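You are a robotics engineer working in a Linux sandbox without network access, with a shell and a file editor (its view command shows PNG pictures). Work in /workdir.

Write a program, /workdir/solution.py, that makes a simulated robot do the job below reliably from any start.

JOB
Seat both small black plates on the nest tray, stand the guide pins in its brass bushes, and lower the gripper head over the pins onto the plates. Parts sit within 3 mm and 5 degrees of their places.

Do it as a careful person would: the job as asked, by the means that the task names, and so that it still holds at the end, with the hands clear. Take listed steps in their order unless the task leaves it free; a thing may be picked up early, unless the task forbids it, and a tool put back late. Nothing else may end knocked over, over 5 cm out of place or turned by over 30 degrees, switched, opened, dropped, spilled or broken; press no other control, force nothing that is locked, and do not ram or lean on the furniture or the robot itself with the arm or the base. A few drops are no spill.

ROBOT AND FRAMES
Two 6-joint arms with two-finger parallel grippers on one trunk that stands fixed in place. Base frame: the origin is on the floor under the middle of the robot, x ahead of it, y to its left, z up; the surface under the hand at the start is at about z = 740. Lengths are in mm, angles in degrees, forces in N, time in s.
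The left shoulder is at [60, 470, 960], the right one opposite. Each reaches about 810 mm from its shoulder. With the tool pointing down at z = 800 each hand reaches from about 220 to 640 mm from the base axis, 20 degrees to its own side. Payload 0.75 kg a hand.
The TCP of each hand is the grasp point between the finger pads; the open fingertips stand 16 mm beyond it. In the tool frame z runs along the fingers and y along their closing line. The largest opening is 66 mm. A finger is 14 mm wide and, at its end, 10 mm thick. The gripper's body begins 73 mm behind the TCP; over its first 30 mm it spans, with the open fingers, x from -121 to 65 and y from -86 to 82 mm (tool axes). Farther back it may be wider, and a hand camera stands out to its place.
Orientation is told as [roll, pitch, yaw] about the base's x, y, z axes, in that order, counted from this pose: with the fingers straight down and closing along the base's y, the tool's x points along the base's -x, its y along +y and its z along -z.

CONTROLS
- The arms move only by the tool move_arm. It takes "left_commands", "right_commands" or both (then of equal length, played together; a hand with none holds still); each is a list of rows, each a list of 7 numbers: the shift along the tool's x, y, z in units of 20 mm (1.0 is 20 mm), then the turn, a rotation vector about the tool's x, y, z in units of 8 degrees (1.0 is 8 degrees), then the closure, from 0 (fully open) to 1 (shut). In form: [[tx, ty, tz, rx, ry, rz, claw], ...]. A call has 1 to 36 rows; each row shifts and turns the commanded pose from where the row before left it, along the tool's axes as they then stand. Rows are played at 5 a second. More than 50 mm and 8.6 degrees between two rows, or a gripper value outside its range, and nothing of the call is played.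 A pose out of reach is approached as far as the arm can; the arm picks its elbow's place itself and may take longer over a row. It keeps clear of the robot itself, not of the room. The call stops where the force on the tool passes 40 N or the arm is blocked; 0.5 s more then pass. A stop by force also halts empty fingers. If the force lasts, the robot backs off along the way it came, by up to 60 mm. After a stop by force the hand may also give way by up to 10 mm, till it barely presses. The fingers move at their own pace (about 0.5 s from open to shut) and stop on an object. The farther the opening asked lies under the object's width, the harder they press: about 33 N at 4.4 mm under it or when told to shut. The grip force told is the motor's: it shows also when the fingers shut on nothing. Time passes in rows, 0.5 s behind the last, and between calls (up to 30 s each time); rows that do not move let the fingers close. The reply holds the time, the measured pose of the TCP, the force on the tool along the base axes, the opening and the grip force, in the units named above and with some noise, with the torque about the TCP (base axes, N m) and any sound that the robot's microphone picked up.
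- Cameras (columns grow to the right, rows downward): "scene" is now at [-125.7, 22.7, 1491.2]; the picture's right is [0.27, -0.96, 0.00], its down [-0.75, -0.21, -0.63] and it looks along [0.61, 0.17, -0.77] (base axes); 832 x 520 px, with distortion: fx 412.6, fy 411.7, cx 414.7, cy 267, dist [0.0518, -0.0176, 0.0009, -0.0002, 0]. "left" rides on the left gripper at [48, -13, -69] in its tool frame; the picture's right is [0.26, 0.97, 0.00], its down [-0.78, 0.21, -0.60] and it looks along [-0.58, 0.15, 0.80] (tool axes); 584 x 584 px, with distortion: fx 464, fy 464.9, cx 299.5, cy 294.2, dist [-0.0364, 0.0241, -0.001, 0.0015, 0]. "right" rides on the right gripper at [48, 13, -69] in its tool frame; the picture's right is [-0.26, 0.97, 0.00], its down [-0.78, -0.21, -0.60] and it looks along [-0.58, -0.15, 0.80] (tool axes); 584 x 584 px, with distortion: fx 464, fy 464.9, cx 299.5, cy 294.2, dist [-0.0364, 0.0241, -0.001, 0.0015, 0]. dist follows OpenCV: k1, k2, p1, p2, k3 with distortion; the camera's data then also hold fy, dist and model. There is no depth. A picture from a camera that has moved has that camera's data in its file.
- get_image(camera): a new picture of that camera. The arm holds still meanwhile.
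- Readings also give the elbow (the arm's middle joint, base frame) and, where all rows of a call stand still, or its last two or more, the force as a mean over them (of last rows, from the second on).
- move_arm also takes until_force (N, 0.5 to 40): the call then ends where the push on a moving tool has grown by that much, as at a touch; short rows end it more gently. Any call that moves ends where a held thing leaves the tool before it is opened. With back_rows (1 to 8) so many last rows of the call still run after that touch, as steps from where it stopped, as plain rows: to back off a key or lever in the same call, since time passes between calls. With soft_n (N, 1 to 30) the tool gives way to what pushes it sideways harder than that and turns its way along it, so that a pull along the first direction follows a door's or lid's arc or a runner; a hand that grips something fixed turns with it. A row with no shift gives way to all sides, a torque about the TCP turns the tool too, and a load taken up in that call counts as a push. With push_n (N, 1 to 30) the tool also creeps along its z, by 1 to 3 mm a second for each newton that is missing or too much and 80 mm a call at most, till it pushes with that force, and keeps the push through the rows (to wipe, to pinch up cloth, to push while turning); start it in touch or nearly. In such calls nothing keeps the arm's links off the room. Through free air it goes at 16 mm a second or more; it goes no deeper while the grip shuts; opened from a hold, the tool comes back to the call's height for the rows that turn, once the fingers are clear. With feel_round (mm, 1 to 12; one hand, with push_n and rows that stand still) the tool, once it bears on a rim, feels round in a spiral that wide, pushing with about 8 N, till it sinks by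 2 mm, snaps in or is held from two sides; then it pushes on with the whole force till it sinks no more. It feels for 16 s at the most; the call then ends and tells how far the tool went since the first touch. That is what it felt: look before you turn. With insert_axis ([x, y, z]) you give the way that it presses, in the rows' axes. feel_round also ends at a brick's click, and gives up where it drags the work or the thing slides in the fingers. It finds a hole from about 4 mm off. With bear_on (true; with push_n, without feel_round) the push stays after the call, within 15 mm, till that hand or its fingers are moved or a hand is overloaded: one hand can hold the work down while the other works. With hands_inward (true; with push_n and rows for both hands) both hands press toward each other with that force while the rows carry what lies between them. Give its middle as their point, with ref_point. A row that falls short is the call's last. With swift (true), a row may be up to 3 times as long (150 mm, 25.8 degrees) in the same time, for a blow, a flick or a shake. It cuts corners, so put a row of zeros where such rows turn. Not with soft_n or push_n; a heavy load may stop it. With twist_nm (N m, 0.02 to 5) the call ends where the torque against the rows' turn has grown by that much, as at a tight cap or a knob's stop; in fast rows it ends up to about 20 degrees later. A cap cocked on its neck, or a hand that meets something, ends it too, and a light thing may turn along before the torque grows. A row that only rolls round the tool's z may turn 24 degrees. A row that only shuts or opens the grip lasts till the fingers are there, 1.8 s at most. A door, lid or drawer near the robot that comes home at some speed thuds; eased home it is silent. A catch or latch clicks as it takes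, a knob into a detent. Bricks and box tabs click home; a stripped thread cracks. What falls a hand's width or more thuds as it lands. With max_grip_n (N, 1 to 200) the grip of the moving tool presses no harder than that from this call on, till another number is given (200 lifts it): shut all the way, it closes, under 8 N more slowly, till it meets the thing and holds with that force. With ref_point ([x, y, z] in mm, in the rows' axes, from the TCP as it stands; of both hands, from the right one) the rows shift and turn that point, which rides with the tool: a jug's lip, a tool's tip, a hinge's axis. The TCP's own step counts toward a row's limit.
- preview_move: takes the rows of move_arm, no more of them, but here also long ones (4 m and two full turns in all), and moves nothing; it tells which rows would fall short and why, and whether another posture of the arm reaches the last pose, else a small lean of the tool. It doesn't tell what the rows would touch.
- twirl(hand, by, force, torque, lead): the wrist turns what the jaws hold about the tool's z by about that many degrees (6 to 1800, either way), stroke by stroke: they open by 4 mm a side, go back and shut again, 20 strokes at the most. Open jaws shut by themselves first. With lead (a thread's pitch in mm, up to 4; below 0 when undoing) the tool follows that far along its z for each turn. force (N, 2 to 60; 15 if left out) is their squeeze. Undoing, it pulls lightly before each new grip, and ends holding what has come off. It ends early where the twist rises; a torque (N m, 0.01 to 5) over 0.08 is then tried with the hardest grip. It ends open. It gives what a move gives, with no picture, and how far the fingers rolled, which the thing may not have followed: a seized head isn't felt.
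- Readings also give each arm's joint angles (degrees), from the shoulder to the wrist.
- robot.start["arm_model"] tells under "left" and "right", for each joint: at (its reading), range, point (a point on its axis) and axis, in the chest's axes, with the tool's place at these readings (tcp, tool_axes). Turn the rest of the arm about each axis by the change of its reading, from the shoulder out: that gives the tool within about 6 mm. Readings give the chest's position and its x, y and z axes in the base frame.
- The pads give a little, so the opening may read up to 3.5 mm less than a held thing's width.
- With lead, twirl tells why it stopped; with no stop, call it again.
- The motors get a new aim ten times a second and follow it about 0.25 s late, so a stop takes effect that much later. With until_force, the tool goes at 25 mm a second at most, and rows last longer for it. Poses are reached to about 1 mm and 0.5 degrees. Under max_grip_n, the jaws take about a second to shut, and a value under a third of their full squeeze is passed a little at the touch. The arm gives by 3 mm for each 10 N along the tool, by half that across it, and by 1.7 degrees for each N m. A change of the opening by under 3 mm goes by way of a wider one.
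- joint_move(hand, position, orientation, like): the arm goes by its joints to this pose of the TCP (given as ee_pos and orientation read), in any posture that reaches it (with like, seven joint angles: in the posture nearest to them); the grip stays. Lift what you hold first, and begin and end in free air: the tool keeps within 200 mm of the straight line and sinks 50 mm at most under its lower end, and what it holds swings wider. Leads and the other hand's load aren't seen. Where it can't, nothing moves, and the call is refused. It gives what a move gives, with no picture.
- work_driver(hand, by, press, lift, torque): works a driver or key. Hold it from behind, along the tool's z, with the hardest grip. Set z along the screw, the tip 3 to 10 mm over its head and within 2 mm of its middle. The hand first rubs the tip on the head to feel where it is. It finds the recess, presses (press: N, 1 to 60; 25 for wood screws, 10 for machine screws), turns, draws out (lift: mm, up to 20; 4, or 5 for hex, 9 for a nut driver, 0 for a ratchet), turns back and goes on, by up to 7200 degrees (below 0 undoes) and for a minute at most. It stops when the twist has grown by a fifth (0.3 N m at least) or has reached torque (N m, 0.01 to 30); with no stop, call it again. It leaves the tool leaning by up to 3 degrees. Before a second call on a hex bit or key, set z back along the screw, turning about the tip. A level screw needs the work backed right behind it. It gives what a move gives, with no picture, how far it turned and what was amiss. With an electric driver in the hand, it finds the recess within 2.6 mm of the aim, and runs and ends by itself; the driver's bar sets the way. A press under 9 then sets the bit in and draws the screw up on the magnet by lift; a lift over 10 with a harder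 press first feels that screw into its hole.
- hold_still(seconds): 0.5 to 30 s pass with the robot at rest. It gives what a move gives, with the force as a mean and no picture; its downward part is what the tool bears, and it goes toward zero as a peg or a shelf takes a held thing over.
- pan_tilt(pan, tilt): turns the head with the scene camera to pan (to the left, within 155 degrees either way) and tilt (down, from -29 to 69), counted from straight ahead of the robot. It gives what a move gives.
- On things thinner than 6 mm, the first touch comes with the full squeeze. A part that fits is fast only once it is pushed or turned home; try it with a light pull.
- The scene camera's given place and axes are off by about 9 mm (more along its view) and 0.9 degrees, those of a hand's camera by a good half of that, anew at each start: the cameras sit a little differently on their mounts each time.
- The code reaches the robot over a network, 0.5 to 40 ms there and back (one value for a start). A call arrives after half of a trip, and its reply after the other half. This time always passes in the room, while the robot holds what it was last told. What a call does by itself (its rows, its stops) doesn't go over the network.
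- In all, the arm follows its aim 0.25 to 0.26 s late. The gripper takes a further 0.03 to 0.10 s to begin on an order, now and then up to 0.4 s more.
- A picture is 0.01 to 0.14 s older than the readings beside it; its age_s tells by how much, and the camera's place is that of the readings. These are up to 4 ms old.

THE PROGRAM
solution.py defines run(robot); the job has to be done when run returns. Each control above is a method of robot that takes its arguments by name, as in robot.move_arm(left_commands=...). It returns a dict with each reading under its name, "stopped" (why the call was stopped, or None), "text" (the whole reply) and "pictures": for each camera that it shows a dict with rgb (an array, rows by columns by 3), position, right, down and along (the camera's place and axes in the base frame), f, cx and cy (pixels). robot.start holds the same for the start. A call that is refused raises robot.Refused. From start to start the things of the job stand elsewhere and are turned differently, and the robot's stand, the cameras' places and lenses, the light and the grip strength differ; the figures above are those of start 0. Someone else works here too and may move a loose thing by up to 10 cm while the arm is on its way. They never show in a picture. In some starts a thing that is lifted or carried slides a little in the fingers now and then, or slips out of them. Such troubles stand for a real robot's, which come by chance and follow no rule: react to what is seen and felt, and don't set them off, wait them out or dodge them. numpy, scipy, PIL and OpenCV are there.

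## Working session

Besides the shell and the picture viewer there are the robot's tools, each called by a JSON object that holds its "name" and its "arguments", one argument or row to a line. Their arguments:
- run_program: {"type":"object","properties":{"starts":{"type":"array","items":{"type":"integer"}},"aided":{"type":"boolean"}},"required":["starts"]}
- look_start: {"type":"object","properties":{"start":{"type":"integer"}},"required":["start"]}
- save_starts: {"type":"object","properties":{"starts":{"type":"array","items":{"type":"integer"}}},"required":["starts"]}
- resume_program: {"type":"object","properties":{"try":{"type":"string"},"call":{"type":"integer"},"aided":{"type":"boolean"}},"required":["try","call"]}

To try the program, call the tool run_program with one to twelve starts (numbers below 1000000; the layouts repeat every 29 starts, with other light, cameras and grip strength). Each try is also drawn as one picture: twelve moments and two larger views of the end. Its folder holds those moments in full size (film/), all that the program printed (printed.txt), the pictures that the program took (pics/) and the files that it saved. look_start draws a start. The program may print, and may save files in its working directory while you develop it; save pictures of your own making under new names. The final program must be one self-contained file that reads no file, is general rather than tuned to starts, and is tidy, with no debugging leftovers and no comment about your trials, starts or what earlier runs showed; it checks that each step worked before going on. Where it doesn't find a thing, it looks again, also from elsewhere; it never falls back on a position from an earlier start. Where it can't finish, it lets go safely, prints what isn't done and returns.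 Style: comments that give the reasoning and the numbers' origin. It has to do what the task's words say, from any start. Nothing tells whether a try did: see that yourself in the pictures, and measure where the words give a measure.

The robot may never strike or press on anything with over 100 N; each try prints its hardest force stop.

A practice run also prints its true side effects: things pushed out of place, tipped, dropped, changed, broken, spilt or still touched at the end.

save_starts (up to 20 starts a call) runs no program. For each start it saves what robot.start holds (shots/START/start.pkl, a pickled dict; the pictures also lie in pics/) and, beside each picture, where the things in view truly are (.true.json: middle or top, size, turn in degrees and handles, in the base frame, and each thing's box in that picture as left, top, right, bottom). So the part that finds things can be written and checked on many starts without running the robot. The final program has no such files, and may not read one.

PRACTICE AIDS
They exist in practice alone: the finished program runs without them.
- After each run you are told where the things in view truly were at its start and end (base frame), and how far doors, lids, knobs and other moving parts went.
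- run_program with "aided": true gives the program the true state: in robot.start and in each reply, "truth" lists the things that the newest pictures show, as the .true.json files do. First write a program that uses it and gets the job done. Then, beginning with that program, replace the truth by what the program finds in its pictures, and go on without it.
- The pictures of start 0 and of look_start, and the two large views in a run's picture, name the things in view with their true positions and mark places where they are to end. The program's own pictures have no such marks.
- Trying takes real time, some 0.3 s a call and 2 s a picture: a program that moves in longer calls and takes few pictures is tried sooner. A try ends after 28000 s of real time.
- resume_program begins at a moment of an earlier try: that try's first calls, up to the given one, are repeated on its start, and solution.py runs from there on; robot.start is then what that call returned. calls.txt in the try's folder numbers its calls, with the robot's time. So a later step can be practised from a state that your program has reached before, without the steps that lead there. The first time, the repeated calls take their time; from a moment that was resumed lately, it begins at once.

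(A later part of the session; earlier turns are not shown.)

```bash
cd /workdir && cat src/10_geom.py src/12_shapes.py src/14_things.py
```

```text
import copy
import functools
import itertools
import math

import cv2
import numpy as np
from scipy.optimize import least_squares
from scipy.spatial import ConvexHull
from scipy.spatial.transform import Rotation

TABLE = 740.0  # height of the bench top, from the task
UP = np.array([0.0, 0.0, 1.0])


class GiveUp(Exception):
    """The job can't be finished."""


class Mishap(Exception):
    """A step went wrong in a way that a fresh look and another try may mend."""


# ---------------------------------------------------------------- poses (4x4, mm and degrees)

def unit(v):
    return v / (np.linalg.norm(v, axis=-1, keepdims=True) + 1e-12)


def pose(rotation=np.eye(3), place=(0, 0, 0)):
    T = np.eye(4)
    T[:3, :3], T[:3, 3] = rotation, place
    return T


def shift(x, y=0.0, z=0.0):
    return pose(place=x if np.ndim(x) else (x, y, z))


def turn(x, y=0.0, z=0.0):
    """The pose of a rotation vector."""
    return pose(cv2.Rodrigues(np.radians(np.array(x if np.ndim(x) else (x, y, z), float)))[0])


def nudge(x):
    """The pose of six numbers: a shift and a rotation vector."""
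    T = turn(x[3:6])
    T[:3, 3] = x[:3]
    return T


def numbers(T):
    """The inverse of nudge."""
    return np.r_[T[:3, 3], np.degrees(Rotation.from_matrix(T[:3, :3]).as_rotvec())]


def inverse(T):
    return pose(T[:3, :3].T, -T[:3, :3].T @ T[:3, 3])


def carry(T, points):
    return np.asarray(points, float) @ T[:3, :3].T + T[:3, 3]


def angle(a, b):
    return float(np.degrees(np.arccos(np.clip(unit(a) @ unit(b), -1, 1))))


def heading(v):
    return float(np.degrees(np.arctan2(v[1], v[0])))


def gap(A, B):
    """Distance and angle between two poses."""
    d = numbers(inverse(A) @ B)
    return np.linalg.norm(d[:3]), np.linalg.norm(d[3:])


def aimed(T, axis):
    """T turned the shortest way, about its origin, so that its z runs along axis."""
    return pose(turn(unit(np.cross(T[:3, 2], axis)) * angle(T[:3, 2], axis))[:3, :3] @ T[:3, :3], T[:3, 3])


def tool_axes(azimuth, lean=0.0, roll=0.0):
    """Fingers down, then leaning toward azimuth; the hand camera is on the trailing side."""
    return turn(0, 0, azimuth) @ turn(0, -lean, 0) @ turn(roll, 0, 0) @ turn(0, 180, 0)


def about_z(a):
    return np.array([[math.cos(a), -math.sin(a), 0], [math.sin(a), math.cos(a), 0], [0, 0, 1]])


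def about_y(a):
    return np.array([[math.cos(a), 0, math.sin(a)], [0, 1, 0], [-math.sin(a), 0, math.cos(a)]])


# ---------------------------------------------------------------- shapes

class Solid:
    """A convex body. Its planes tell what lies inside it and what it hides."""
    rims = ()

    def __init__(self, corners):
        self.corners = np.array(corners, float)
        self.planes = np.unique(ConvexHull(self.corners).equations.round(5), axis=0)

    def uprights(self, eye):
        return np.zeros((0, 3))

    def hides(self, eye, points, margin):
        """Whether the body, grown by margin, stands between the eye and each point."""
        at_eye = self.planes[:, :3] @ eye + self.planes[:, 3] - margin
        rate = (points - eye) @ self.planes[:, :3].T + 1e-9
        crossing = -at_eye / rate
        enters = np.where(rate < 0, crossing, 0).max(1)
        return enters < np.where(rate > 0, crossing, 1).min(1, initial=1)


def outline(length, width, radius, spacing):
    """Points round a rectangle with rounded corners, and the direction of the line at each."""
    points, tangents = [], []
    for quarter in range(4):
        a, b = np.array((length, width)[::-1 if quarter % 2 else 1]) / 2
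        count = int(np.ceil(2 * (b - radius) / spacing))
        side = [(a, ((i + 0.5) / count * 2 - 1) * (b - radius), np.pi / 2) for i in range(count)]
        count = max(int(np.ceil(radius * np.pi / 2 / spacing)), 3) if radius else 0
        arc = [(a - radius * (1 - np.cos(w)), b - radius * (1 - np.sin(w)), w + np.pi / 2)
               for w in (np.arange(count) + 0.5) / max(count, 1) * np.pi / 2]
        R = about_z(quarter * np.pi / 2)
        points += [R @ (x, y, 0) for x, y, _ in side + arc]
        tangents += [R @ (np.cos(w), np.sin(w), 0) for _, _, w in side + arc]
    return np.array(points), np.array(tangents)


class Prism(Solid):
    """An upright box, rounded box or cylinder. rims says which of its bottom and top edges show."""

    def __init__(self, length, width, radius, bottom, top, x=0.0, y=0.0, rims="bottom top", spacing=5.0):
        self.radius = radius
        self.axes = np.array([(x + sx * (length / 2 - radius), y + sy * (width / 2 - radius), 0)
                              for sx, sy in ((1, 1), (-1, 1), (-1, -1), (1, -1))])
        arcs = [(axis, np.radians(90 * i + w)) for i, axis in enumerate(self.axes) for w in (0, 30, 60, 90)]
        super().__init__(np.unique([axis + (radius * np.cos(w), radius * np.sin(w), z)
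                                    for axis, w in arcs for z in (bottom, top)], axis=0))
        points, tangents = outline(length, width, radius, spacing)
        self.rims = [(points + (x, y, z), tangents) for name, z in (("bottom", bottom), ("top", top)) if name in rims]
        count = int((top - bottom) / spacing + 0.3)
        self.heights = bottom + (np.arange(count) + 0.5) / max(count, 1) * (top - bottom)

    def uprights(self, eye):
        """Points on the upright edges: sharp corners, or where the line of sight grazes round ones."""
        feet = list(self.axes) if not self.radius else []
        for quarter, axis in enumerate(self.axes if self.radius else []):
            away = (eye - axis)[:2]
            spread = np.degrees(np.arccos(min(self.radius / (np.linalg.norm(away) + 1e-6), 1)))
            for w in (heading(away) + spread, heading(away) - spread):
                if w % 360 // 90 == quarter:
                    feet.append(axis + about_z(np.radians(w)) @ (self.radius, 0, 0))
        return np.array([foot + UP * z for foot in feet for z in self.heights]).reshape(-1, 3)


def cylinder(diameter, bottom, top, x=0.0, y=0.0, **options):
    return Prism(diameter, diameter, diameter / 2, bottom, top, x, y, **options)


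def mark(length, width, radius, z, x=0.0, y=0.0):
    """A level outline on a surface: a bore's mouth, a change of colour or a drawn line."""
    points, tangents = outline(length, width, radius, 5.0)
    return points + (x, y, z), tangents


def segment(a, b, count):
    a, b = np.array(a, float), np.array(b, float)
    return np.linspace(a, b, count + 2)[1:-1], np.tile(unit(b - a), (count, 1))


def lattice(low, high, spacing):
    """Points that fill a box."""
    steps = [np.linspace(a, b, int(np.ceil(abs(b - a) / spacing)) + 1) for a, b in zip(low, high)]
    return np.array(list(itertools.product(*steps)))


class Shape:
    """A thing as prisms, with further edges (marks) and thin dark lines on it."""

    def __init__(self, name, solids, marks=(), lines=()):
        self.name, self.solids = name, solids
        curves = [rim for solid in solids for rim in solid.rims] + list(marks) + list(lines)
        self.points, self.tangents = (np.vstack(part) for part in zip(*curves))
        self.is_line = np.arange(len(self.points)) >= len(self.points) - sum(len(p) for p, _ in lines)
        self.corners = np.vstack([solid.corners for solid in solids])
        self.middle = (self.corners.min(0) + self.corners.max(0)) / 2
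        self.cloud = np.vstack([lattice(solid.corners.min(0), solid.corners.max(0), 9) for solid in solids])

    def distance(self, points):
        """About how far the nearest of these points is from the shape."""
        return min((points @ solid.planes[:, :3].T + solid.planes[:, 3]).max(1).min() for solid in self.solids)

    def hides(self, eye, points, margin):
        return np.any([solid.hides(eye, points, margin) for solid in self.solids], axis=0)

    def edges(self, eye):
        """The edge points that can be seen from eye, their directions, and which are on lines."""
        uprights = np.vstack([solid.uprights(eye) for solid in self.solids])
        points = np.vstack([self.points, uprights])
        tangents = np.vstack([self.tangents, np.tile(UP, (len(uprights), 1))])
        seen = ~self.hides(eye, points, -0.25)
        return points[seen], tangents[seen], np.r_[self.is_line, np.zeros(len(uprights), bool)][seen]


class Thing:
    """A shape at a pose."""

    def __init__(self, shape, T, score=0.0):
        self.shape, self.pose, self.score = shape, T, score

    @property
    def middle(self):
        return carry(self.pose, self.shape.middle)

    @property
    def corners(self):
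        return carry(self.pose, self.shape.corners)

    @property
    def cloud(self):
        return carry(self.pose, self.shape.cloud)

    def hides(self, eye, points, margin):
        back = inverse(self.pose)
        return self.shape.hides(carry(back, eye), carry(back, points), margin)


# The things of the job, measured in pictures from several sides. Each stands on its z = 0.
NEST_Y, BUSH_Y, BUSH_TOP = 32.0, 84.0, 34.0
TRAY = Shape(
    "tray",
    [Prism(114.5, 199.2, 0, 0, 13.5, rims="top", spacing=8)]
    + [Prism(89, 43.5, 5, 13.5, 28, y=y, rims="", spacing=99) for y in (-NEST_Y, NEST_Y)]
    + [Prism(85, 38.8, 4, 28, 31.3, y=y, rims="top") for y in (-NEST_Y, NEST_Y)]
    + [cylinder(20.2, 13.5, BUSH_TOP, y=y, rims="top", spacing=3) for y in (-BUSH_Y, BUSH_Y)],
    marks=[mark(5.8, 5.8, 2.9, 31.3, y=y) for y in (-NEST_Y, NEST_Y)]
    + [mark(13.6, 13.6, 6.8, BUSH_TOP, y=y) for y in (-BUSH_Y, BUSH_Y)],
    lines=[mark(75, 29, 3.5, 31.3, y=y) for y in (-NEST_Y, NEST_Y)])

# Black glass with a bright bevel. The sides mirror what is round them, so their foot doesn't show.
PLATE = Shape("plate", [Prism(92.3, 46.2, 6, 0, 6.8, rims="top", spacing=4),
                        Prism(89.8, 43.6, 4.8, 6.8, 8, rims="top", spacing=4)])
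PIN_LENGTH, PIN_FLOOR, PIN_X = 94.0, 5.0, 25.0  # and where a pin's foot stands in the block
PIN = Shape("pin", [cylinder(11.8, 1.5, PIN_LENGTH - 1.5, rims="", spacing=3)],
            marks=[mark(9.2, 9.2, 4.6, z) for z in (0, PIN_LENGTH)])
BLOCK = Shape("pin block", [Prism(100, 40, 0, 0, 25)])
# A beam with a bush at each end, two cups bolted under it, and a block with a knob on top.
BEAM_Z, GRIP_Z = 34.0, 61.0  # the beam's underside, and the block's middle
HEAD = Shape(
    "head",
    [Prism(196, 29.8, 0, BEAM_Z, 41.7, spacing=6), Prism(43.8, 39.8, 0, 41.7, 79.8), cylinder(33.7, 79.8, 90.8, rims="top")]
    + [cylinder(21, 41.7, 53.6, x, rims="top", spacing=3) for x in (-BUSH_Y, BUSH_Y)]
    + [cylinder(21.6, 0, 2.5, x, rims="bottom", spacing=3) for x in (-NEST_Y, NEST_Y)]
    + [cylinder(12, 2.5, 47, x, rims="", spacing=99) for x in (-NEST_Y, NEST_Y)]
    + [cylinder(6, 47, 53, x, rims="", spacing=99) for x in (-NEST_Y, NEST_Y)],
    marks=[mark(14.7, 14.7, 7.35, 53.6, x) for x in (-BUSH_Y, BUSH_Y)]
    + [mark(15.7, 15.7, 7.85, BEAM_Z, x) for x in (-BUSH_Y, BUSH_Y)])
# Other loose things on the bench, which the hands have to miss.
STAND = Shape("stand", [Prism(140, 48, 0, 0, 5, rims="top")] + [Prism(16, 40, 0, 5, 42, x, rims="top") for x in (-58, 58)])
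REST = Shape("rest", [Prism(150, 75, 0, 0, 4, rims="top")] + [Prism(150, 7.6, 0, 4, 16, y=y, rims="top") for y in (-28, 28)])
CASE = Shape("case", [Prism(98, 52, 0, 0, 16)])
# Where the parts belong in the tray's frame, in the order of the job.
# A plate is hollow and drops over its nest's boss onto the ledge; a pin stands on the tray's base.
PLACES = {PLATE: [shift(0, y, 28) for y in (NEST_Y, -NEST_Y)], PIN: [shift(0, y, 13.5) for y in (BUSH_Y, -BUSH_Y)],
          HEAD: [shift(0, 0, 36) @ turn(0, 0, 90)]}
WEIGHTS = {PLATE: 0.05, PIN: 0.08, HEAD: 0.44}  # kg, from the force readings
```

```bash
cd /workdir && cat src/16_vision.py src/17_find.py src/18_hand.py
```

```text
# ---------------------------------------------------------------- pictures

class View:
    """A picture with the lens's distortion taken out, and the pose of its camera."""

    def __init__(self, shot, camera):
        self.focal, self.centre = np.array([shot["f"], shot["fy"]]), np.array([shot["cx"], shot["cy"]])
        K = np.array([[shot["f"], 0, shot["cx"]], [0, shot["fy"], shot["cy"]], [0, 0, 1]])
        self.size = np.array(shot["rgb"].shape[1::-1])
        maps = cv2.initUndistortRectifyMap(K, np.array(shot["dist"], float), None, K, self.size, cv2.CV_32FC1)
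        self.rgb = cv2.remap(shot["rgb"], *maps, cv2.INTER_CUBIC, borderMode=cv2.BORDER_REPLICATE)
        self.smooth = cv2.GaussianBlur(self.rgb.astype("f4"), (0, 0), 0.7)
        self.camera = camera
        self.uncover()

    def at(self, camera):
        view = copy.copy(self)
        view.camera = camera
        return view

    def uncover(self):
        self.clear = np.zeros(self.size[::-1], "u1")  # where the picture isn't covered by a hand
        self.clear[4:-4, 4:-4] = 1

    def cover(self, corners, margin=7):
        """Blank out a convex body, given by its corners in the camera's frame."""
        near = 4.0
        front, back = corners[corners[:, 2] >= near], corners[corners[:, 2] < near]
        cuts = [a + (b - a) * (a[2] - near) / (a[2] - b[2]) for a in front for b in back]
        if len(front):
            hull = cv2.convexHull(self.project(np.array([*front, *cuts]), np.eye(4)).round().astype("i4"))
            cv2.fillConvexPoly(self.clear, hull, 0)
            cv2.polylines(self.clear, [hull], True, 0, 2 * margin)

    def project(self, points, to_camera=None):
        p = carry(inverse(self.camera) if to_camera is None else to_camera, points)
        return p[..., :2] / np.maximum(p[..., 2:], 1) * self.focal + self.centre

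    def rays(self, pixels):
        flat = (np.asarray(pixels, float) - self.centre) / self.focal
        return np.concatenate([flat, np.ones_like(flat[..., :1])], -1) @ self.camera[:3, :3].T

    def shows(self, pixels):
        u, v = np.moveaxis(np.clip(pixels.round(), 0, self.size - 1).astype(int), -1, 0)
        return self.clear[v, u] > 0

    def colours(self, pixels):
        return cv2.remap(self.smooth, np.atleast_3d(pixels).astype("f4"), None, cv2.INTER_LINEAR)

    def seek(self, pixels, normals, is_line, reach):
        """The clearest edges (or dark lines) along each pixel's normal: how far off, and how clear (0 to 1)."""
        steps = np.arange(-reach - 2.5, reach + 2.6, 0.5)
        track = pixels[:, None] + normals[:, None] * steps[:, None]
        along = (normals[:, ::-1] * (-1, 1))[:, None]
        profile = sum(self.colours(track + k * along) for k in (-1, 0, 1)) / 3
        grey = profile.mean(2)
        contrast = np.linalg.norm(profile[:, 5:-3] - profile[:, 3:-5], axis=2)
        groove = np.minimum(grey[:, 8:], grey[:, :-8]) / 2 + (grey[:, 8:] + grey[:, :-8]) / 4 - grey[:, 4:-4]
        strength = np.where(is_line[:, None], groove, contrast)
        before, at, after = strength[:, :-2], strength[:, 1:-1], strength[:, 2:]
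        peaks = np.where((at >= before) & (at > after) & (at > FAINTEST_EDGE), at, 0)
        offsets = steps[5:-5] + (before - after) / np.minimum(before - 2 * at + after, -1e-6) / 4
        best = np.arange(len(pixels))[:, None], np.argsort(-peaks)[:, :4]
        return np.clip(offsets[best], -reach, reach), peaks[best] / (peaks[best] + 2 * FAINTEST_EDGE)

    def match(self, shape, to_camera, reach, others=()):
        """A shape's edge points in sight, their pixels and normals, and the edges seen near each."""
        points, tangents, is_line = shape.edges(inverse(to_camera)[:3, 3])
        pixels = self.project(points, to_camera)
        seen = self.shows(pixels)
        for other in others:
            seen &= ~other.hides(self.camera[:3, 3], carry(self.camera @ to_camera, points), 0.0)
        points, pixels = points[seen], pixels[seen]
        normals = unit(self.project(points + 0.1 * tangents[seen], to_camera) - pixels)[:, ::-1] * (1, -1)
        edges = self.seek(pixels, normals, is_line[seen], reach) if seen.any() else np.zeros((2, 0, 4))
        return points, pixels, normals, *edges


FAINTEST_EDGE = 4.0  # grey levels over a pixel; the cameras' grain stays under this once smoothed


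def fit(shape, views, placed, spread, reaches, others=()):
    """Pull a shape's edges onto those in the views. Returns the best numbers x and their covariance.

    placed(x) gives the shape's pose in each camera, and x is expected to be zero within spread.
    Edges are sought within each of the reaches (pixels) in turn. A bevel or a shadow puts a
    second edge beside the right one, so each round climbs from many starts and keeps the best.
    """
    x, prior = np.zeros(len(spread)), np.diag(1 / np.array(spread, float) ** 2)
    starts = np.random.default_rng(0).normal(size=(24, len(x))) * np.linspace(0, 1.5, 24)[:, None] ** 0.5
    for reach in reaches:
        poses, parts = [placed(x + 1e-3 * e) for e in np.eye(len(x))], []
        for i, (view, T) in enumerate(zip(views, placed(x))):
            points, pixels, normals, offsets, clear = view.match(shape, T, reach, others)
            moved = np.array([view.project(points, p[i]) for p in poses]) - pixels
            parts.append([a[clear[:, 0] > 0] for a in ((moved * normals).sum(2).T / 1e-3, offsets, clear)])
        J, offsets, clear = (np.vstack(part).astype("f4") for part in zip(*parts))
        width, worth = max(reach / 5, 0.6), 0.2  # neighbouring points err alike: five are worth one
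        scatter = np.linalg.inv(J.T @ J * len(x) / (len(J) + 1) / (0.4 * reach) ** 2 + prior)
        steps = starts @ np.linalg.cholesky(scatter).T
        climb = np.linalg.inv(0.7 * worth * J.T @ J / width ** 2 + prior)
        for _ in range(12):
            misses = (offsets.T[:, None] - steps.astype("f4") @ J.T) / np.float32(width)
            likely = clear.T[:, None] * np.exp(-0.5 * np.minimum(misses ** 2, 40))
            total = likely.sum(0) + np.float32(0.15)  # a point may also have no edge of its own
            merit = worth * np.log(total).sum(1) - 0.5 * (x + steps) ** 2 @ prior.diagonal()
            steps = steps + (worth / width * ((likely * misses).sum(0) / total) @ J - (x + steps) @ prior) @ climb
        x = x + steps[merit.argmax()]
    weight = 1 - 0.15 / total[merit.argmax()]
    return x, np.linalg.inv(J.T @ (J * weight[:, None]) + prior)


def agreement(thing, views, others=()):
    """The share of a thing's edge points in sight that lie on an edge in the views, and their number."""
    hits = []
    for view in views:
        offsets, clear = view.match(thing.shape, inverse(view.camera) @ thing.pose, 2.0, others)[3:]
        hits += list(((np.abs(offsets) < 1) & (clear > 0)).any(1))
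    return sum(hits) / (len(hits) + 5), len(hits)


def refine(thing, views, reaches=(10, 5, 2.5), spread=(8, 8, 8, 8, 8, 8), others=()):
    """The thing at the pose near its own that fits the views best.

    Of several views each may be aimed a little off, as the joint readings are rounded.
    """
    pivot, slack = shift(thing.middle), [0.15, 0.15] * len(views) if len(views) > 1 else []

    def moved(x):
        return pivot @ nudge(x) @ inverse(pivot) @ thing.pose

    def cameras(x):
        return [view.camera @ turn(*x[6 + 2 * i:8 + 2 * i], 0) if slack else view.camera for i, view in enumerate(views)]

    x, covariance = fit(thing.shape, views, lambda x: [inverse(camera) @ moved(x) for camera in cameras(x)],
                        [*spread, *slack], reaches, others)
    found = Thing(thing.shape, moved(x))
    found.score, found.support = agreement(found, [view.at(camera) for view, camera in zip(views, cameras(x))], others)
    found.doubt = np.sqrt(np.diag(covariance))[:6]
    return found


class EdgeMap:
    """A grid over the bench: how well the views agree on a level edge, by direction, height and place.

    An edge in a picture may lie at any height along its line of sight, but only at its true
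    height does it fall into the same cell from all sides.
    """
    CELL = np.array([3.0, 3.0, 4.0])
    DIRECTIONS = 16

    def __init__(self, views, low, high):
        self.low = np.array(low, float)
        self.count = np.ceil((high - self.low) / self.CELL).astype(int) + 1
        nx, ny, nz = self.count
        centres = self.low + self.CELL * np.moveaxis(np.mgrid[:nx:2, :ny:2, :nz], 0, -1)
        total, seen = np.zeros((self.DIRECTIONS, nx, ny, nz), "f4"), np.full((nx, ny, nz), 0.8, "f4")
        for view in views:
            total += self.edges(view)
            seen += view.shows(view.project(centres)).repeat(2, 0).repeat(2, 1)[:nx, :ny]
        # Print and clutter have edges in all directions; taking off the mean keeps them from fitting anything.
        total = (total - total.mean(0)) / seen
        self.grid = np.ascontiguousarray(np.moveaxis(100 * total, 3, 1)).astype("i2")

    def edges(self, view):
        dx, dy = (cv2.Sobel(view.smooth, cv2.CV_32F, *order) for order in ((1, 0), (0, 1)))
        thin = cv2.Canny(dx.astype("i2"), dy.astype("i2"), 4 * FAINTEST_EDGE, 8 * FAINTEST_EDGE, L2gradient=True)
        v, u = np.nonzero(thin * view.clear)
        colour = (dx[v, u] ** 2 + dy[v, u] ** 2).argmax(1)
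        pixels, tangents = np.c_[u, v], unit(np.c_[-dy[v, u, colour], dx[v, u, colour]])
        rays = view.rays(pixels)
        direction = self.direction(np.cross(np.cross(rays, view.rays(pixels + tangents)), UP))
        eye, heights = view.camera[:3, 3], self.low[2] + self.CELL[2] * np.arange(self.count[2])
        length = (heights[:, None] - eye[2]) / np.minimum(rays[:, 2], -1e-3)
        cells = np.round((eye + length[..., None] * rays - self.low) / self.CELL).astype(int)
        inside = ((cells >= 0) & (cells < self.count)).all(2) & (length > 0)
        hits = np.zeros((self.DIRECTIONS, *self.count), "u1")
        hits[(np.broadcast_to(direction, inside.shape)[inside], *cells[inside].T)] = 100
        flat = hits.reshape(-1, *self.count[1:])
        hits = np.maximum(flat, cv2.dilate(flat, np.ones((3, 3))) // 10 * 7).reshape(hits.shape)
        hits = np.maximum(hits, np.maximum(np.roll(hits, 1, 0), np.roll(hits, -1, 0)) // 10 * 7)
        return hits * np.float32(0.01)

    def direction(self, tangents):
        half_turns = np.arctan2(tangents[:, 1], tangents[:, 0]) / np.pi
        return np.round(half_turns * self.DIRECTIONS).astype(int) % self.DIRECTIONS

    def erase(self, thing):
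        """Take out the edges of a thing that is known."""
        for solid in thing.shape.solids:
            cells = np.round((carry(thing.pose, solid.corners) - self.low) / self.CELL).astype("i4")
            inside = cv2.fillConvexPoly(np.zeros(self.count[:2], "u1"), cv2.convexHull(cells[:, 1::-1].copy()), 1)
            self.grid[:, max(cells[:, 2].min() - 3, 0):cells[:, 2].max() + 1, cv2.dilate(inside, None) > 0] = 0

    def search(self, shape, rests, count, yaws=(0, 360), apart=12.0):
        """The likeliest poses of a shape, best first. rests are its poses but for x, y and yaw.

        Its edges count in four groups, one for each side, and all have to fit: else any long
        line, such as a mat's border, would pass for half a thing.
        """
        size = np.linalg.norm(shape.corners - shape.middle, axis=1).max()
        pad, (nx, ny, nz) = int(size / self.CELL[0]) + 2, self.count
        grid = np.pad(self.grid, ((0, 0), (0, 0), (pad, pad), (pad, pad)))
        best, which, tried = np.zeros((nx, ny), "f4"), np.zeros((nx, ny), int), []
        for rest in rests:
            rest = shift(-carry(rest, shape.middle) * (1, 1, 0)) @ rest
            points, tangents, _ = shape.edges(carry(inverse(rest), (0, 0, 3000)))
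            points, tangents = carry(rest, points), tangents @ rest[:3, :3].T
            sides = np.where(np.abs(tangents[:, 0]) > 0.7, points[:, 1] > 0, 2 + (points[:, 0] > 0))
            groups = [np.flatnonzero((sides == side) & (np.abs(tangents[:, 2]) < 0.5)) for side in range(4)]
            groups = [group[::len(group) // 22 + 1] for group in groups]
            for yaw in np.arange(*yaws, np.degrees(1.6 * self.CELL[0] / size)):
                T, product = turn(0, 0, yaw), np.ones((nx, ny), "f4")
                cells = np.round((carry(T, points) - UP * self.low[2]) / self.CELL).astype(int) + (pad, pad, 0)
                directions = self.direction(tangents @ T[:3, :3].T)
                for group in groups:
                    total = np.zeros((nx, ny), "i2")
                    for (x, y, z), d in zip(cells[group].tolist(), directions[group].tolist()):
                        if 0 <= z < nz:
                            total += grid[d, z, x:x + nx, y:y + ny]
                    product *= np.maximum(total * np.float32(0.01 / len(group)), 0) + 0.03
                which[product > best] = len(tried)
                np.maximum(best, product, out=best)
                tried.append(T @ rest)
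        found = []
        for _ in range(count):
            x, y = map(int, np.unravel_index(best.argmax(), best.shape))
            place = shift(*(self.low + self.CELL * (x, y, 0))[:2])
            found.append(Thing(shape, place @ tried[which[x, y]], best[x, y] ** 0.25))
            cv2.circle(best, (y, x), int(apart / self.CELL[0]), 0, -1)
        return found


# ---------------------------------------------------------------- finding things

def resting(shape, height, about_x=0.0, about_y=0.0):
    """A shape's pose with its middle at a height over the bench, and tilted."""
    return shift(0, 0, TABLE + height) @ turn(about_x, about_y, 0) @ shift(-shape.middle)


# How each thing may lie. A plate may be propped on a rib or a case by its end or by its side.
RESTS = {
    HEAD: [resting(HEAD, 45.4), resting(HEAD, 49, 0, 5), resting(HEAD, 53), resting(HEAD, 20, 90)],
    PLATE: [resting(PLATE, z) for z in (4, 20)] + [resting(PLATE, 12, 0, 11), resting(PLATE, 16, 0, 17),
                                                   resting(PLATE, 13, 21), resting(PLATE, 8, 8)],
    PIN: [resting(PIN, 6, 0, 90)],
    **{shape: [shift(0, 0, TABLE)] for shape in (BLOCK, CASE, REST, STAND)}}
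# And after a fall: anyhow on the tray or on other things.
ODD_RESTS = {
    HEAD: [resting(HEAD, z, *tilt) for z in (24, 32, 40, 50, 58) for tilt in ((90, 0), (70, 0), (110, 0), (90, 10), (90, -10))]
    + [resting(HEAD, z, *tilt) for z in (52, 60, 68, 76, 82) for tilt in ((0, 0), (0, 12), (20, 0))],
    PLATE: [resting(PLATE, z, *tilt) for z in range(12, 45, 4) for tilt in ((0, 0), (0, 10), (0, 22), (15, 0), (35, 0))],
    PIN: [resting(PIN, z, 0, 90 + tilt) for z in range(10, 45, 4) for tilt in (0, 10, 20, 30)]}


def showing(thing, views, most=5):
    """The views that show a thing best: much of it, and from near."""
    shares = [view.shows(view.project(thing.corners)).mean() for view in views]
    worth = [share / np.linalg.norm(view.camera[:3, 3] - thing.middle) for share, view in zip(shares, views)]
    return [views[i] for i in np.argsort(worth)[::-1] if shares[i] > 0.4][:most]


def find(shape, rests, edges, views, others):
    """The thing of this shape that fits the views best, or None if none fits well.

    In the edge map's best guesses, real things have 0.75 to 0.98 of their edges borne out,
    and mistaken ones seldom over 0.6.
    """
    spread = (6, 6, 4, 8, 8, 6) if shape in (HEAD, PLATE, PIN) else (6, 6, 1, 0.3, 0.3, 6)
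    best = Thing(shape, np.eye(4), 0.65)
    for guess in edges.search(shape, rests, 12):
        if best.score < 0.85 and showing(guess, views):
            found = refine(guess, showing(guess, views), (8, 4, 2), spread, others)
            known = any(other.shape is shape and np.linalg.norm(other.middle - found.middle) < 15 for other in others)
            if found.score > best.score and not known:
                best = found
    return best if best.score > 0.65 else None


# ---------------------------------------------------------------- the hand, in the tool frame

OPENING = 66.0
FINGERTIP = 16.0
PAD = 7.5  # half a pad's width, from touching the bench with the hand leaning either way


def finger_section(z, width, side):
    """A finger's corners at one z. It is a wedge, measured in the hand cameras' pictures."""
    back = FINGERTIP - max(z, -40.0)
    return [(x, side * (width / 2 + y), z) for x in (-1.4 - 0.36 * back, 8.4 + 0.22 * back)
            for y in (0.0, 1.9 + 0.45 * back)]


def fingers(width):
    """The two fingers, with the edges that stand out against the bench in the hand's own pictures."""
    solids, edges = [], []
    for side in (1, -1):
        solids.append(Solid([c for z in (FINGERTIP, -40, -73) for c in finger_section(z, width, side)]))
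        y, z = width / 2 - 0.15, FINGERTIP - 0.4
        edges += [segment((8.4, side * y, z), (-1.4, side * y, z), 10),
                  segment((-1.4, side * y, z), (-12.2, side * (y + 3), z - 30), 25),
                  segment((8.4, side * (y + 1.9), z), (12.2, side * (y + 10.9), z - 20), 20)]
    return Shape("fingers", solids, edges), Shape("fingers' edges", [Solid(np.eye(4)[:, :3])], edges)


@functools.lru_cache
def finger_points(width):
    """Points all over both fingers, on their pads, and on the lobes at their roots."""
    sections = np.array([finger_section(z, width, side) for side in (1, -1) for z in (16, 13, 10, *range(6, -73, -6))])
    lobes = [lattice((34, side * width / 2, -62), (34, side * (width / 2 + 26), -38), 13) for side in (1, -1)]
    pads = [lattice((-PAD, side * width / 2, 4), (0, side * (width / 2 + 2), FINGERTIP), 4) for side in (1, -1)]
    return np.vstack([(sections + np.roll(sections, k, 1)).reshape(-1, 3) / 2 for k in range(3)] + lobes + pads)


# Within the spans that the task gives: the rail, the bracket on one side of it, the camera
# on the other, and the wrist behind them.
HAND_BOXES = [((-26, -86, -112), (26, 86, -73)), ((-121, -32, -150), (-26, 32, -95)),
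              ((26, -28, -92), (67, 28, -58)), ((-40, -40, -235), (40, 40, -112))]
HAND_POINTS = np.vstack([lattice(low, high, 18) for low, high in HAND_BOXES])


def camera_mount(side):
    """The hand camera, as given in the task."""
    s = 1 if side == "left" else -1
    axes = [[0.256 * s, -0.7758, -0.5768], [0.9667, 0.2055 * s, 0.1527 * s], [0.0, -0.5966, 0.8025]]
    return pose(Rotation.from_matrix(axes).as_matrix(), (48, -13 * s, -69))
```

```bash
cd /workdir && cat src/19_linkage.py src/20_arm.py src/30_room.py
```

```text
# ---------------------------------------------------------------- an arm's kinematics
# Lengths and joint ranges are those of robot.start["arm_model"].

SHOULDER = {"left": np.array([60.0, 470.0, 960.0]), "right": np.array([60.0, -470.0, 960.0])}
UPPER_ARM, FOREARM, HAND = np.array([60.0, 0.0, 300.0]), 300.0, 199.7
# The ranges less a margin. The elbow is straight at 11 degrees and the wrist at 0: near these
# a small step of the tool takes a large one of the joints.
JOINT_MIN = np.array([-170, -100, 26, -120, 14, -170])
JOINT_MAX = np.array([170, 68, 168, 120, 122, 170])
# The mass (kg) that the upper arm, the forearm and the hand each carry at their end, for an arm of this build.
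CARRIED = np.array([2.08, 1.21, 0.41])
# The shoulder holds any load, but raises only so much moment (kg m): briskly the first, slowly the second.
EASY_MOMENT, MOST_MOMENT = 1.05, 1.2


class Linkage:
    """An arm and its camera as they truly are: as given, but for errors that differ at each start."""
    # The usual size of these errors: the shoulder's pose, the joints' zeros, the camera's mount.
    ERRORS = np.array([6, 2.5, 1.5, 0.25, 0.45, 0.01, 0.7, 0.5, 0.5, 2.5, 2.5, 2.5, 3, 3, 7, 0.4, 0.4, 0.4])

    def __init__(self, side):
        self.side = side
        # The arms mirror each other, so the joints that turn about a link count the other way on the left.
        self.sense = np.array([-1, 1, 1, -1, 1, -1]) if side == "left" else np.ones(6)
        self.given_mount = camera_mount(side)
        self.tune(np.zeros(18))

    def tune(self, errors):
        self.errors = errors
        self.base = shift(SHOULDER[self.side]) @ nudge(errors[:6])
        self.offsets = errors[6:12]
        self.mount = self.given_mount @ nudge(errors[12:])

    def links(self, q):
        """Elbow, wrist and tool pose at the true joint angles q."""
        a = np.radians(q) * self.sense
        R = self.base[:3, :3] @ about_z(a[0]) @ about_y(a[1])
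        elbow = self.base[:3, 3] + R @ UPPER_ARM
        R = R @ about_y(a[2])
        wrist = elbow + FOREARM * R[:, 2]
        R = R @ about_z(a[3]) @ about_y(a[4]) @ about_z(a[5])
        return elbow, wrist, pose(R, wrist + HAND * R[:, 2])

    def forward(self, q):
        return self.links(q)[2]

    def moment(self, q, weight):
        """What the arm and a load in its hand weigh on the shoulder."""
        elbow, wrist, tool = self.links(q)
        links = np.diff([self.base[:3, 3], elbow, wrist, tool[:3, 3]], axis=0)[:, :2]
        return (CARRIED + weight) @ links @ unit(links[0] + links[1]) / 1000

    def eye(self, reading):
        """The camera's pose at these joint readings."""
        return self.forward(reading + self.offsets) @ self.mount

    def solve(self, T, slack=0.0):
        """True joint angles, elbow up, for a tool pose; None where it is out of comfortable reach."""
        x, y, z = ((T[:3, 3] - HAND * T[:3, 2] - self.base[:3, 3]) @ self.base[:3, :3]).tolist()
        d, upper, kink = math.hypot(x, y, z), math.hypot(*UPPER_ARM), math.atan2(UPPER_ARM[0], UPPER_ARM[2])
        if not 50 < d < upper + FOREARM:
            return None
        waist = math.atan2(y, x)
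        shoulder = math.acos(z / d) - math.acos((upper ** 2 + d ** 2 - FOREARM ** 2) / (2 * upper * d)) - kink
        elbow = math.pi + kink - math.acos((upper ** 2 + FOREARM ** 2 - d ** 2) / (2 * upper * FOREARM))
        M = (self.base[:3, :3] @ about_z(waist) @ about_y(shoulder + elbow)).T @ T[:3, :3]
        wrist = math.atan2(M[1, 2], M[0, 2]), math.acos(min(max(M[2, 2], -1), 1)), math.atan2(M[2, 1], -M[2, 0])
        q = np.degrees([waist, shoulder, elbow, *wrist]) * self.sense
        inside = (q - self.offsets >= JOINT_MIN - slack) & (q - self.offsets <= JOINT_MAX + slack)
        return q if inside.all() else None


# ---------------------------------------------------------------- moving an arm

# How far the arm's weight drags the shoulder and elbow below their aim.
SAG = np.array([0.0, 0.6, 0.35, 0.0, 0.0, 0.0])
# What a miss counts: sideways in full, height and tilt little, as things are set down by feel,
# and a degree of yaw what it makes at the head's bushes.
MISS_WEIGHTS = np.array([1.0, 1.0, 0.3, 0.6, 0.6, 1.5])


class Arm(Linkage):
    """One arm, moved in true poses."""

    def __init__(self, robot, side):
        super().__init__(side)
        self.robot, self.given = robot, Linkage(side)
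        self.wound = np.zeros(6)  # how far each joint's aim is ahead of it, within the dead band
        self.claw = 0.0
        self.load = None  # what the hand holds, with its pose in the tool frame
        self.holding = 0.0  # the opening when it was gripped
        self.take(robot.start)

    def take(self, reply):
        self.reply = reply
        # The third of the seven joints is fixed. The angles are less noisy than the pose reading.
        self.reading = np.delete(np.array(reply[self.side + "_joint angles"], float), 2)
        self.width = reply[self.side + "_gripper_width"]
        self.force = np.array(reply[self.side + "_force"], float)
        return reply

    @property
    def q(self):
        return self.reading + self.offsets

    @property
    def tool(self):
        return self.forward(self.q)

    @property
    def weight(self):
        return WEIGHTS[self.load.shape] if self.load else 0.0

    @property
    def cloud(self):
        """Points on the hand and its load."""
        return np.vstack([HAND_POINTS, finger_points(self.width)] + ([self.load.cloud] if self.load else []))

    def lost(self):
        """Whether the fingers have shut on the place of what they held."""
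        return self.load is not None and self.width < min(self.holding - 4, 6)

    def dead_band(self, q):
        """Half the play that friction gives each joint, from stepping the arm to and fro.

        The shoulder's grows with the load on it, and so with the hand's distance.
        """
        distance = np.linalg.norm((self.forward(q)[:3, 3] - SHOULDER[self.side])[:2])
        return np.array([0.12, 0.22 + 0.00105 * distance, 0.42, 0.1, 0.1, 0.1])

    def rest(self):
        """Wait till the joints stand still."""
        for _ in range(8):
            before = self.reading
            self.take(self.robot.hold_still(seconds=0.5))
            if np.abs(self.reading - before).max() < 0.15:
                return

    def send(self, rows, **options):
        return self.take(self.robot.move_arm(**{self.side + "_commands": rows}, **options))

    def play(self, path, rest=1, **options):
        """Run through true joint angles. Each joint is aimed a dead band ahead, so that it follows.

        Rows count from the commanded pose, which is never told, so they are built as steps from
        where the arm is read to be. Returns False if the move was stopped.
        """
        begin = last = self.q
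        aim, rows = self.given.forward(self.reading + self.wound - SAG), []
        for q in path:
            band = self.dead_band(q)
            self.wound = np.clip(self.wound + 15 * (q - last), -band, band)
            goal = self.given.forward(q - self.offsets + self.wound - SAG)
            step = numbers(inverse(aim) @ goal)
            rise = (last - q)[1] / 0.4 if self.moment(last, self.weight) > EASY_MOMENT else 0
            parts = int(max(np.linalg.norm(step[:3]) / 48, np.linalg.norm(step[3:]) / 8.4, rise)) + 1
            for i in range(parts):
                row = numbers(inverse(nudge(step * i / parts)) @ nudge(step * (i + 1) / parts))
                rows.append([*map(float, row / [20, 20, 20, 8, 8, 8]), self.claw])
            last, aim = q, goal
        rows += [[0.0] * 6 + [self.claw]] * rest
        for first in range(0, len(rows), 36):
            if self.send(rows[first:first + 36], **options)["stopped"]:
                self.wound = np.zeros(6)
                return False
        if np.abs(last - begin).max() < 3:
            self.wound = np.clip(self.wound + last - self.q, -band, band)
        return True

    def line(self, goal, step=25.0, **options):
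        """Go straight to a pose, step mm a row."""
        here = self.tool
        spin = numbers(goal @ inverse(here))[3:]
        way = goal[:3, 3] - here[:3, 3]
        count = int(max(np.linalg.norm(way) / step, np.linalg.norm(spin) / 6)) + 1
        path = [self.solve(shift(here[:3, 3] + way * t) @ turn(spin * t) @ pose(here[:3, :3]), slack=8)
                for t in np.arange(1, count + 1) / count]
        if any(q is None for q in path):
            raise Mishap("a straight move leaves the %s arm's reach" % self.side)
        return self.play(path, **options)

    def lift(self, height):
        """Go straight up to a height. Where the shoulder is overloaded the elbow does it, and the hand tilts a little."""
        for _ in range(3):
            here, path = self.tool, [self.q]
            across = unit(np.cross(UP, here[:3, 3] - SHOULDER[self.side]))
            for z in np.linspace(here[2, 3], height, int(abs(height - here[2, 3]) / 8) + 2)[1:]:
                tilts = (self.solve(shift(*here[:2, 3], z) @ turn(across * tilt) @ pose(here[:3, :3]), slack=8)
                         for tilt in np.arange(0, 20, 0.25))
                path += itertools.islice((q for q in tilts if q is not None and self.manages(path[-1], q)), 1)
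            if height - here[2, 3] < 5 or len(path) == 1 or not self.play(path[1:]):
                return

    def manages(self, begin, end):
        """Whether the shoulder is strong enough for this small step."""
        return end[1] > begin[1] - 0.02 or self.moment(end, self.weight) < MOST_MOMENT

    def miss(self, q, goal, point):
        T = self.forward(q)
        return MISS_WEIGHTS * np.r_[carry(T, point) - carry(goal, point), numbers(T @ inverse(goal))[3:]]

    def correct(self, goal, point, **options):
        """One step toward a pose near by, for a point of the tool's frame.

        The big joints stick, so they are left alone when nearly right, and the wrist makes up for them.
        """
        q, want = self.q, self.solve(goal, slack=8)
        if want is None:
            raise Mishap("a place lies beyond the %s arm's reach" % self.side)
        q = np.where(np.abs(want - q) > (0.12, 0.17, 0.22, 0, 0, 0), want, q)
        q[3:] = least_squares(lambda wrist: self.miss(np.r_[q[:3], wrist], goal, point), q[3:], max_nfev=4).x
        return self.play([q], **options)

    def settle(self, goal, point=(0, 0, 0), tolerance=0.8, tries=8):
        """Take out what friction left over."""
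        for _ in range(tries):
            if np.linalg.norm(self.miss(self.q, goal, point)) < tolerance or not self.correct(goal, point):
                return

    def open(self, width, **options):
        self.claw = float(np.clip(1 - width / OPENING, 0, 1))
        self.send([[0.0] * 6 + [self.claw]] * 3, **options)

    def swing(self, q, step=40.0):
        """Go to the joint angles q, all joints together, starting and ending gently."""
        begin = self.q
        poses = [self.forward(begin + (q - begin) * t) for t in np.linspace(0, 1, 9)]
        length, turned = np.sum([gap(a, b) for a, b in zip(poses, poses[1:])], axis=0)
        count = int(max(length / step, turned / 7)) + 2
        pace = np.minimum(np.minimum(np.arange(count) + 1, count - np.arange(count)), 2.0)
        return self.play([begin + (q - begin) * t for t in np.cumsum(pace) / pace.sum()], rest=2)


# ---------------------------------------------------------------- keeping clear of things

FAR = 2000.0
# What stands round the work area, as boxes (x from, x to, y from, y to, height) from the tray's middle,
# measured in the pictures: the wall, a sign on the right, the valves, their base and their leads.
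BOXES = [(540, FAR, -FAR, FAR, 900), (328, FAR, -FAR, -440, 320), (144, 290, 224, FAR, 53), (130, 300, 206, FAR, 13),
         (-FAR, 130, 188, FAR, 18)]
SIGN = [(x, y, z) for x, z in ((328, 0), (528, 330), (FAR, 330), (FAR, 0)) for y in (143, FAR)]  # it leans back
PLATFORM = (200.0, 95.0)  # the robot's own deck: its front edge, and its height over the bench


def furniture(tray):
    """The fixed things, as the corners of convex bodies."""
    bodies = [lattice((x0, y0, 0), (x1, y1, height), 3 * FAR) for x0, x1, y0, y1, height in BOXES] + [np.array(SIGN)]
    return ([body + (*tray.pose[:2, 3], TABLE) for body in bodies]
            + [lattice((-FAR, -FAR, TABLE), (PLATFORM[0], FAR, TABLE + PLATFORM[1]), 3 * FAR)]
            + [cylinder(250, 0, 60).corners + shoulder for shoulder in SHOULDER.values()])


class Relief:
    """The height of what stands on the bench, on a grid. A hand is free while it stays above it."""
    CELL, LOW, HIGH = 2.0, np.array([0.0, -800.0]), np.array([1000.0, 800.0])

    def __init__(self, things, bodies=()):
        self.height = np.full(self.cells(self.HIGH)[::-1], TABLE, "f4")
        self.grown = {}
        for corners in [carry(thing.pose, solid.corners) for thing in things for solid in thing.shape.solids] + list(bodies):
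            self.add(corners)

    def cells(self, points):
        return np.round((points[..., :2] - self.LOW) / self.CELL).astype("i4")

    def add(self, corners):
        """Raise the grid to the top of a convex body."""
        inside = cv2.fillConvexPoly(np.zeros(self.height.shape, "u1"), cv2.convexHull(self.cells(corners)), 1)
        rows, columns = np.nonzero(inside)
        planes = Solid(corners).planes
        planes = planes[planes[:, 2] > 0.5]
        places = np.c_[columns, rows] * self.CELL + self.LOW
        top = ((-planes[:, 3] - places @ planes[:, :2].T) / planes[:, 2]).min(1, initial=corners[:, 2].max())
        self.height[rows, columns] = np.maximum(self.height[rows, columns], top)

    def under(self, points, margin):
        """The greatest height within margin of each point."""
        if margin not in self.grown:
            size = 2 * round(margin / self.CELL) + 1
            self.grown[margin] = cv2.dilate(self.height, cv2.getStructuringElement(cv2.MORPH_ELLIPSE, (size, size)))
        cells = np.clip(self.cells(points), 0, np.array(self.height.shape[::-1]) - 1)
        return self.grown[margin][cells[..., 1], cells[..., 0]]

    def clearance(self, points, margin, floor=0.0):
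        """How far the points stay above all that is within margin, and above a floor over the bench."""
        return float((points[..., 2] - np.maximum(self.under(points, margin), TABLE + floor)).min())


def arm_points(arm, q, cloud):
    """The hand's cloud at these joint angles, and points along the underside of the forearm."""
    elbow, wrist, tool = arm.links(q)
    return np.vstack([carry(tool, cloud), np.linspace(wrist, elbow, 8)[:-2] - 40 * UP])


def route(arm, begin, end, relief, floor):
    """Joint angles to pass on a free way from begin to end, or None.

    Raising the shoulder, and folding the elbow if need be, lifts the hand from any posture.
    The first and last stretch may be as tight as the ends are; the rest stays above floor.
    """
    cloud = arm.cloud

    def room(q, margin, floor=0.0):
        return relief.clearance(arm_points(arm, q, cloud), margin, floor)

    def free(a, b, margin, least, floor=0.0):
        path = np.linspace(a, b, int(np.abs(b - a) @ (1, 1, 1, 0.4, 0.4, 0.25)) + 2)
        return all(room(q, margin, floor) >= least for q in path) and all(map(arm.manages, path, path[1:]))

    def raised(q, outward):
        least = min(room(q, 6) - 2, 6)
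        options = [q + (0, -lift, fold * lift, 0, -fold * lift / 2, 0) for lift in (0, 3, 6, 10, 15, 22, 30, 40)
                   for fold in ((0, 1) if lift else (0,))]
        return [o for o in options if o[2] < JOINT_MAX[2] and room(o, 16, floor) >= 16
                and free(*(q, o)[::1 if outward else -1], 6, least)]

    def unburdened(q):
        """Ways to where the shoulder can rise: up by the elbow, then the hand tucked in by the wrist."""
        least = min(room(q, 6) - 2, 6)
        for up, tuck in sorted(itertools.product(range(0, 36, 5), range(0, 70, 10)), key=lambda way: 2 * way[0] + way[1]):
            high = q + (0, 0, -up, 0, up, 0)
            tucked = high + (0, 0, 0, 0, tuck, 0)
            if (high[2] > 16 and tucked[4] < JOINT_MAX[4] + 8 and arm.moment(tucked, arm.weight) < MOST_MOMENT - 0.02
                    and free(q, high, 6, least) and free(high, tucked, 6, least)):
                yield [high, tucked]

    landings = raised(end, False)
    for first in itertools.islice(unburdened(begin), 6):
        ways = itertools.product(raised(first[-1], True), landings)
        for a, b in sorted(ways, key=lambda way: np.abs(way[0] - first[-1]).sum() + np.abs(way[1] - end).sum()):
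            if free(a, b, 16, 16, floor):
                way = [begin, *first, a, b, end]
                return [q for before, q in zip(way, way[1:]) if (q != before).any()]
    return None
```

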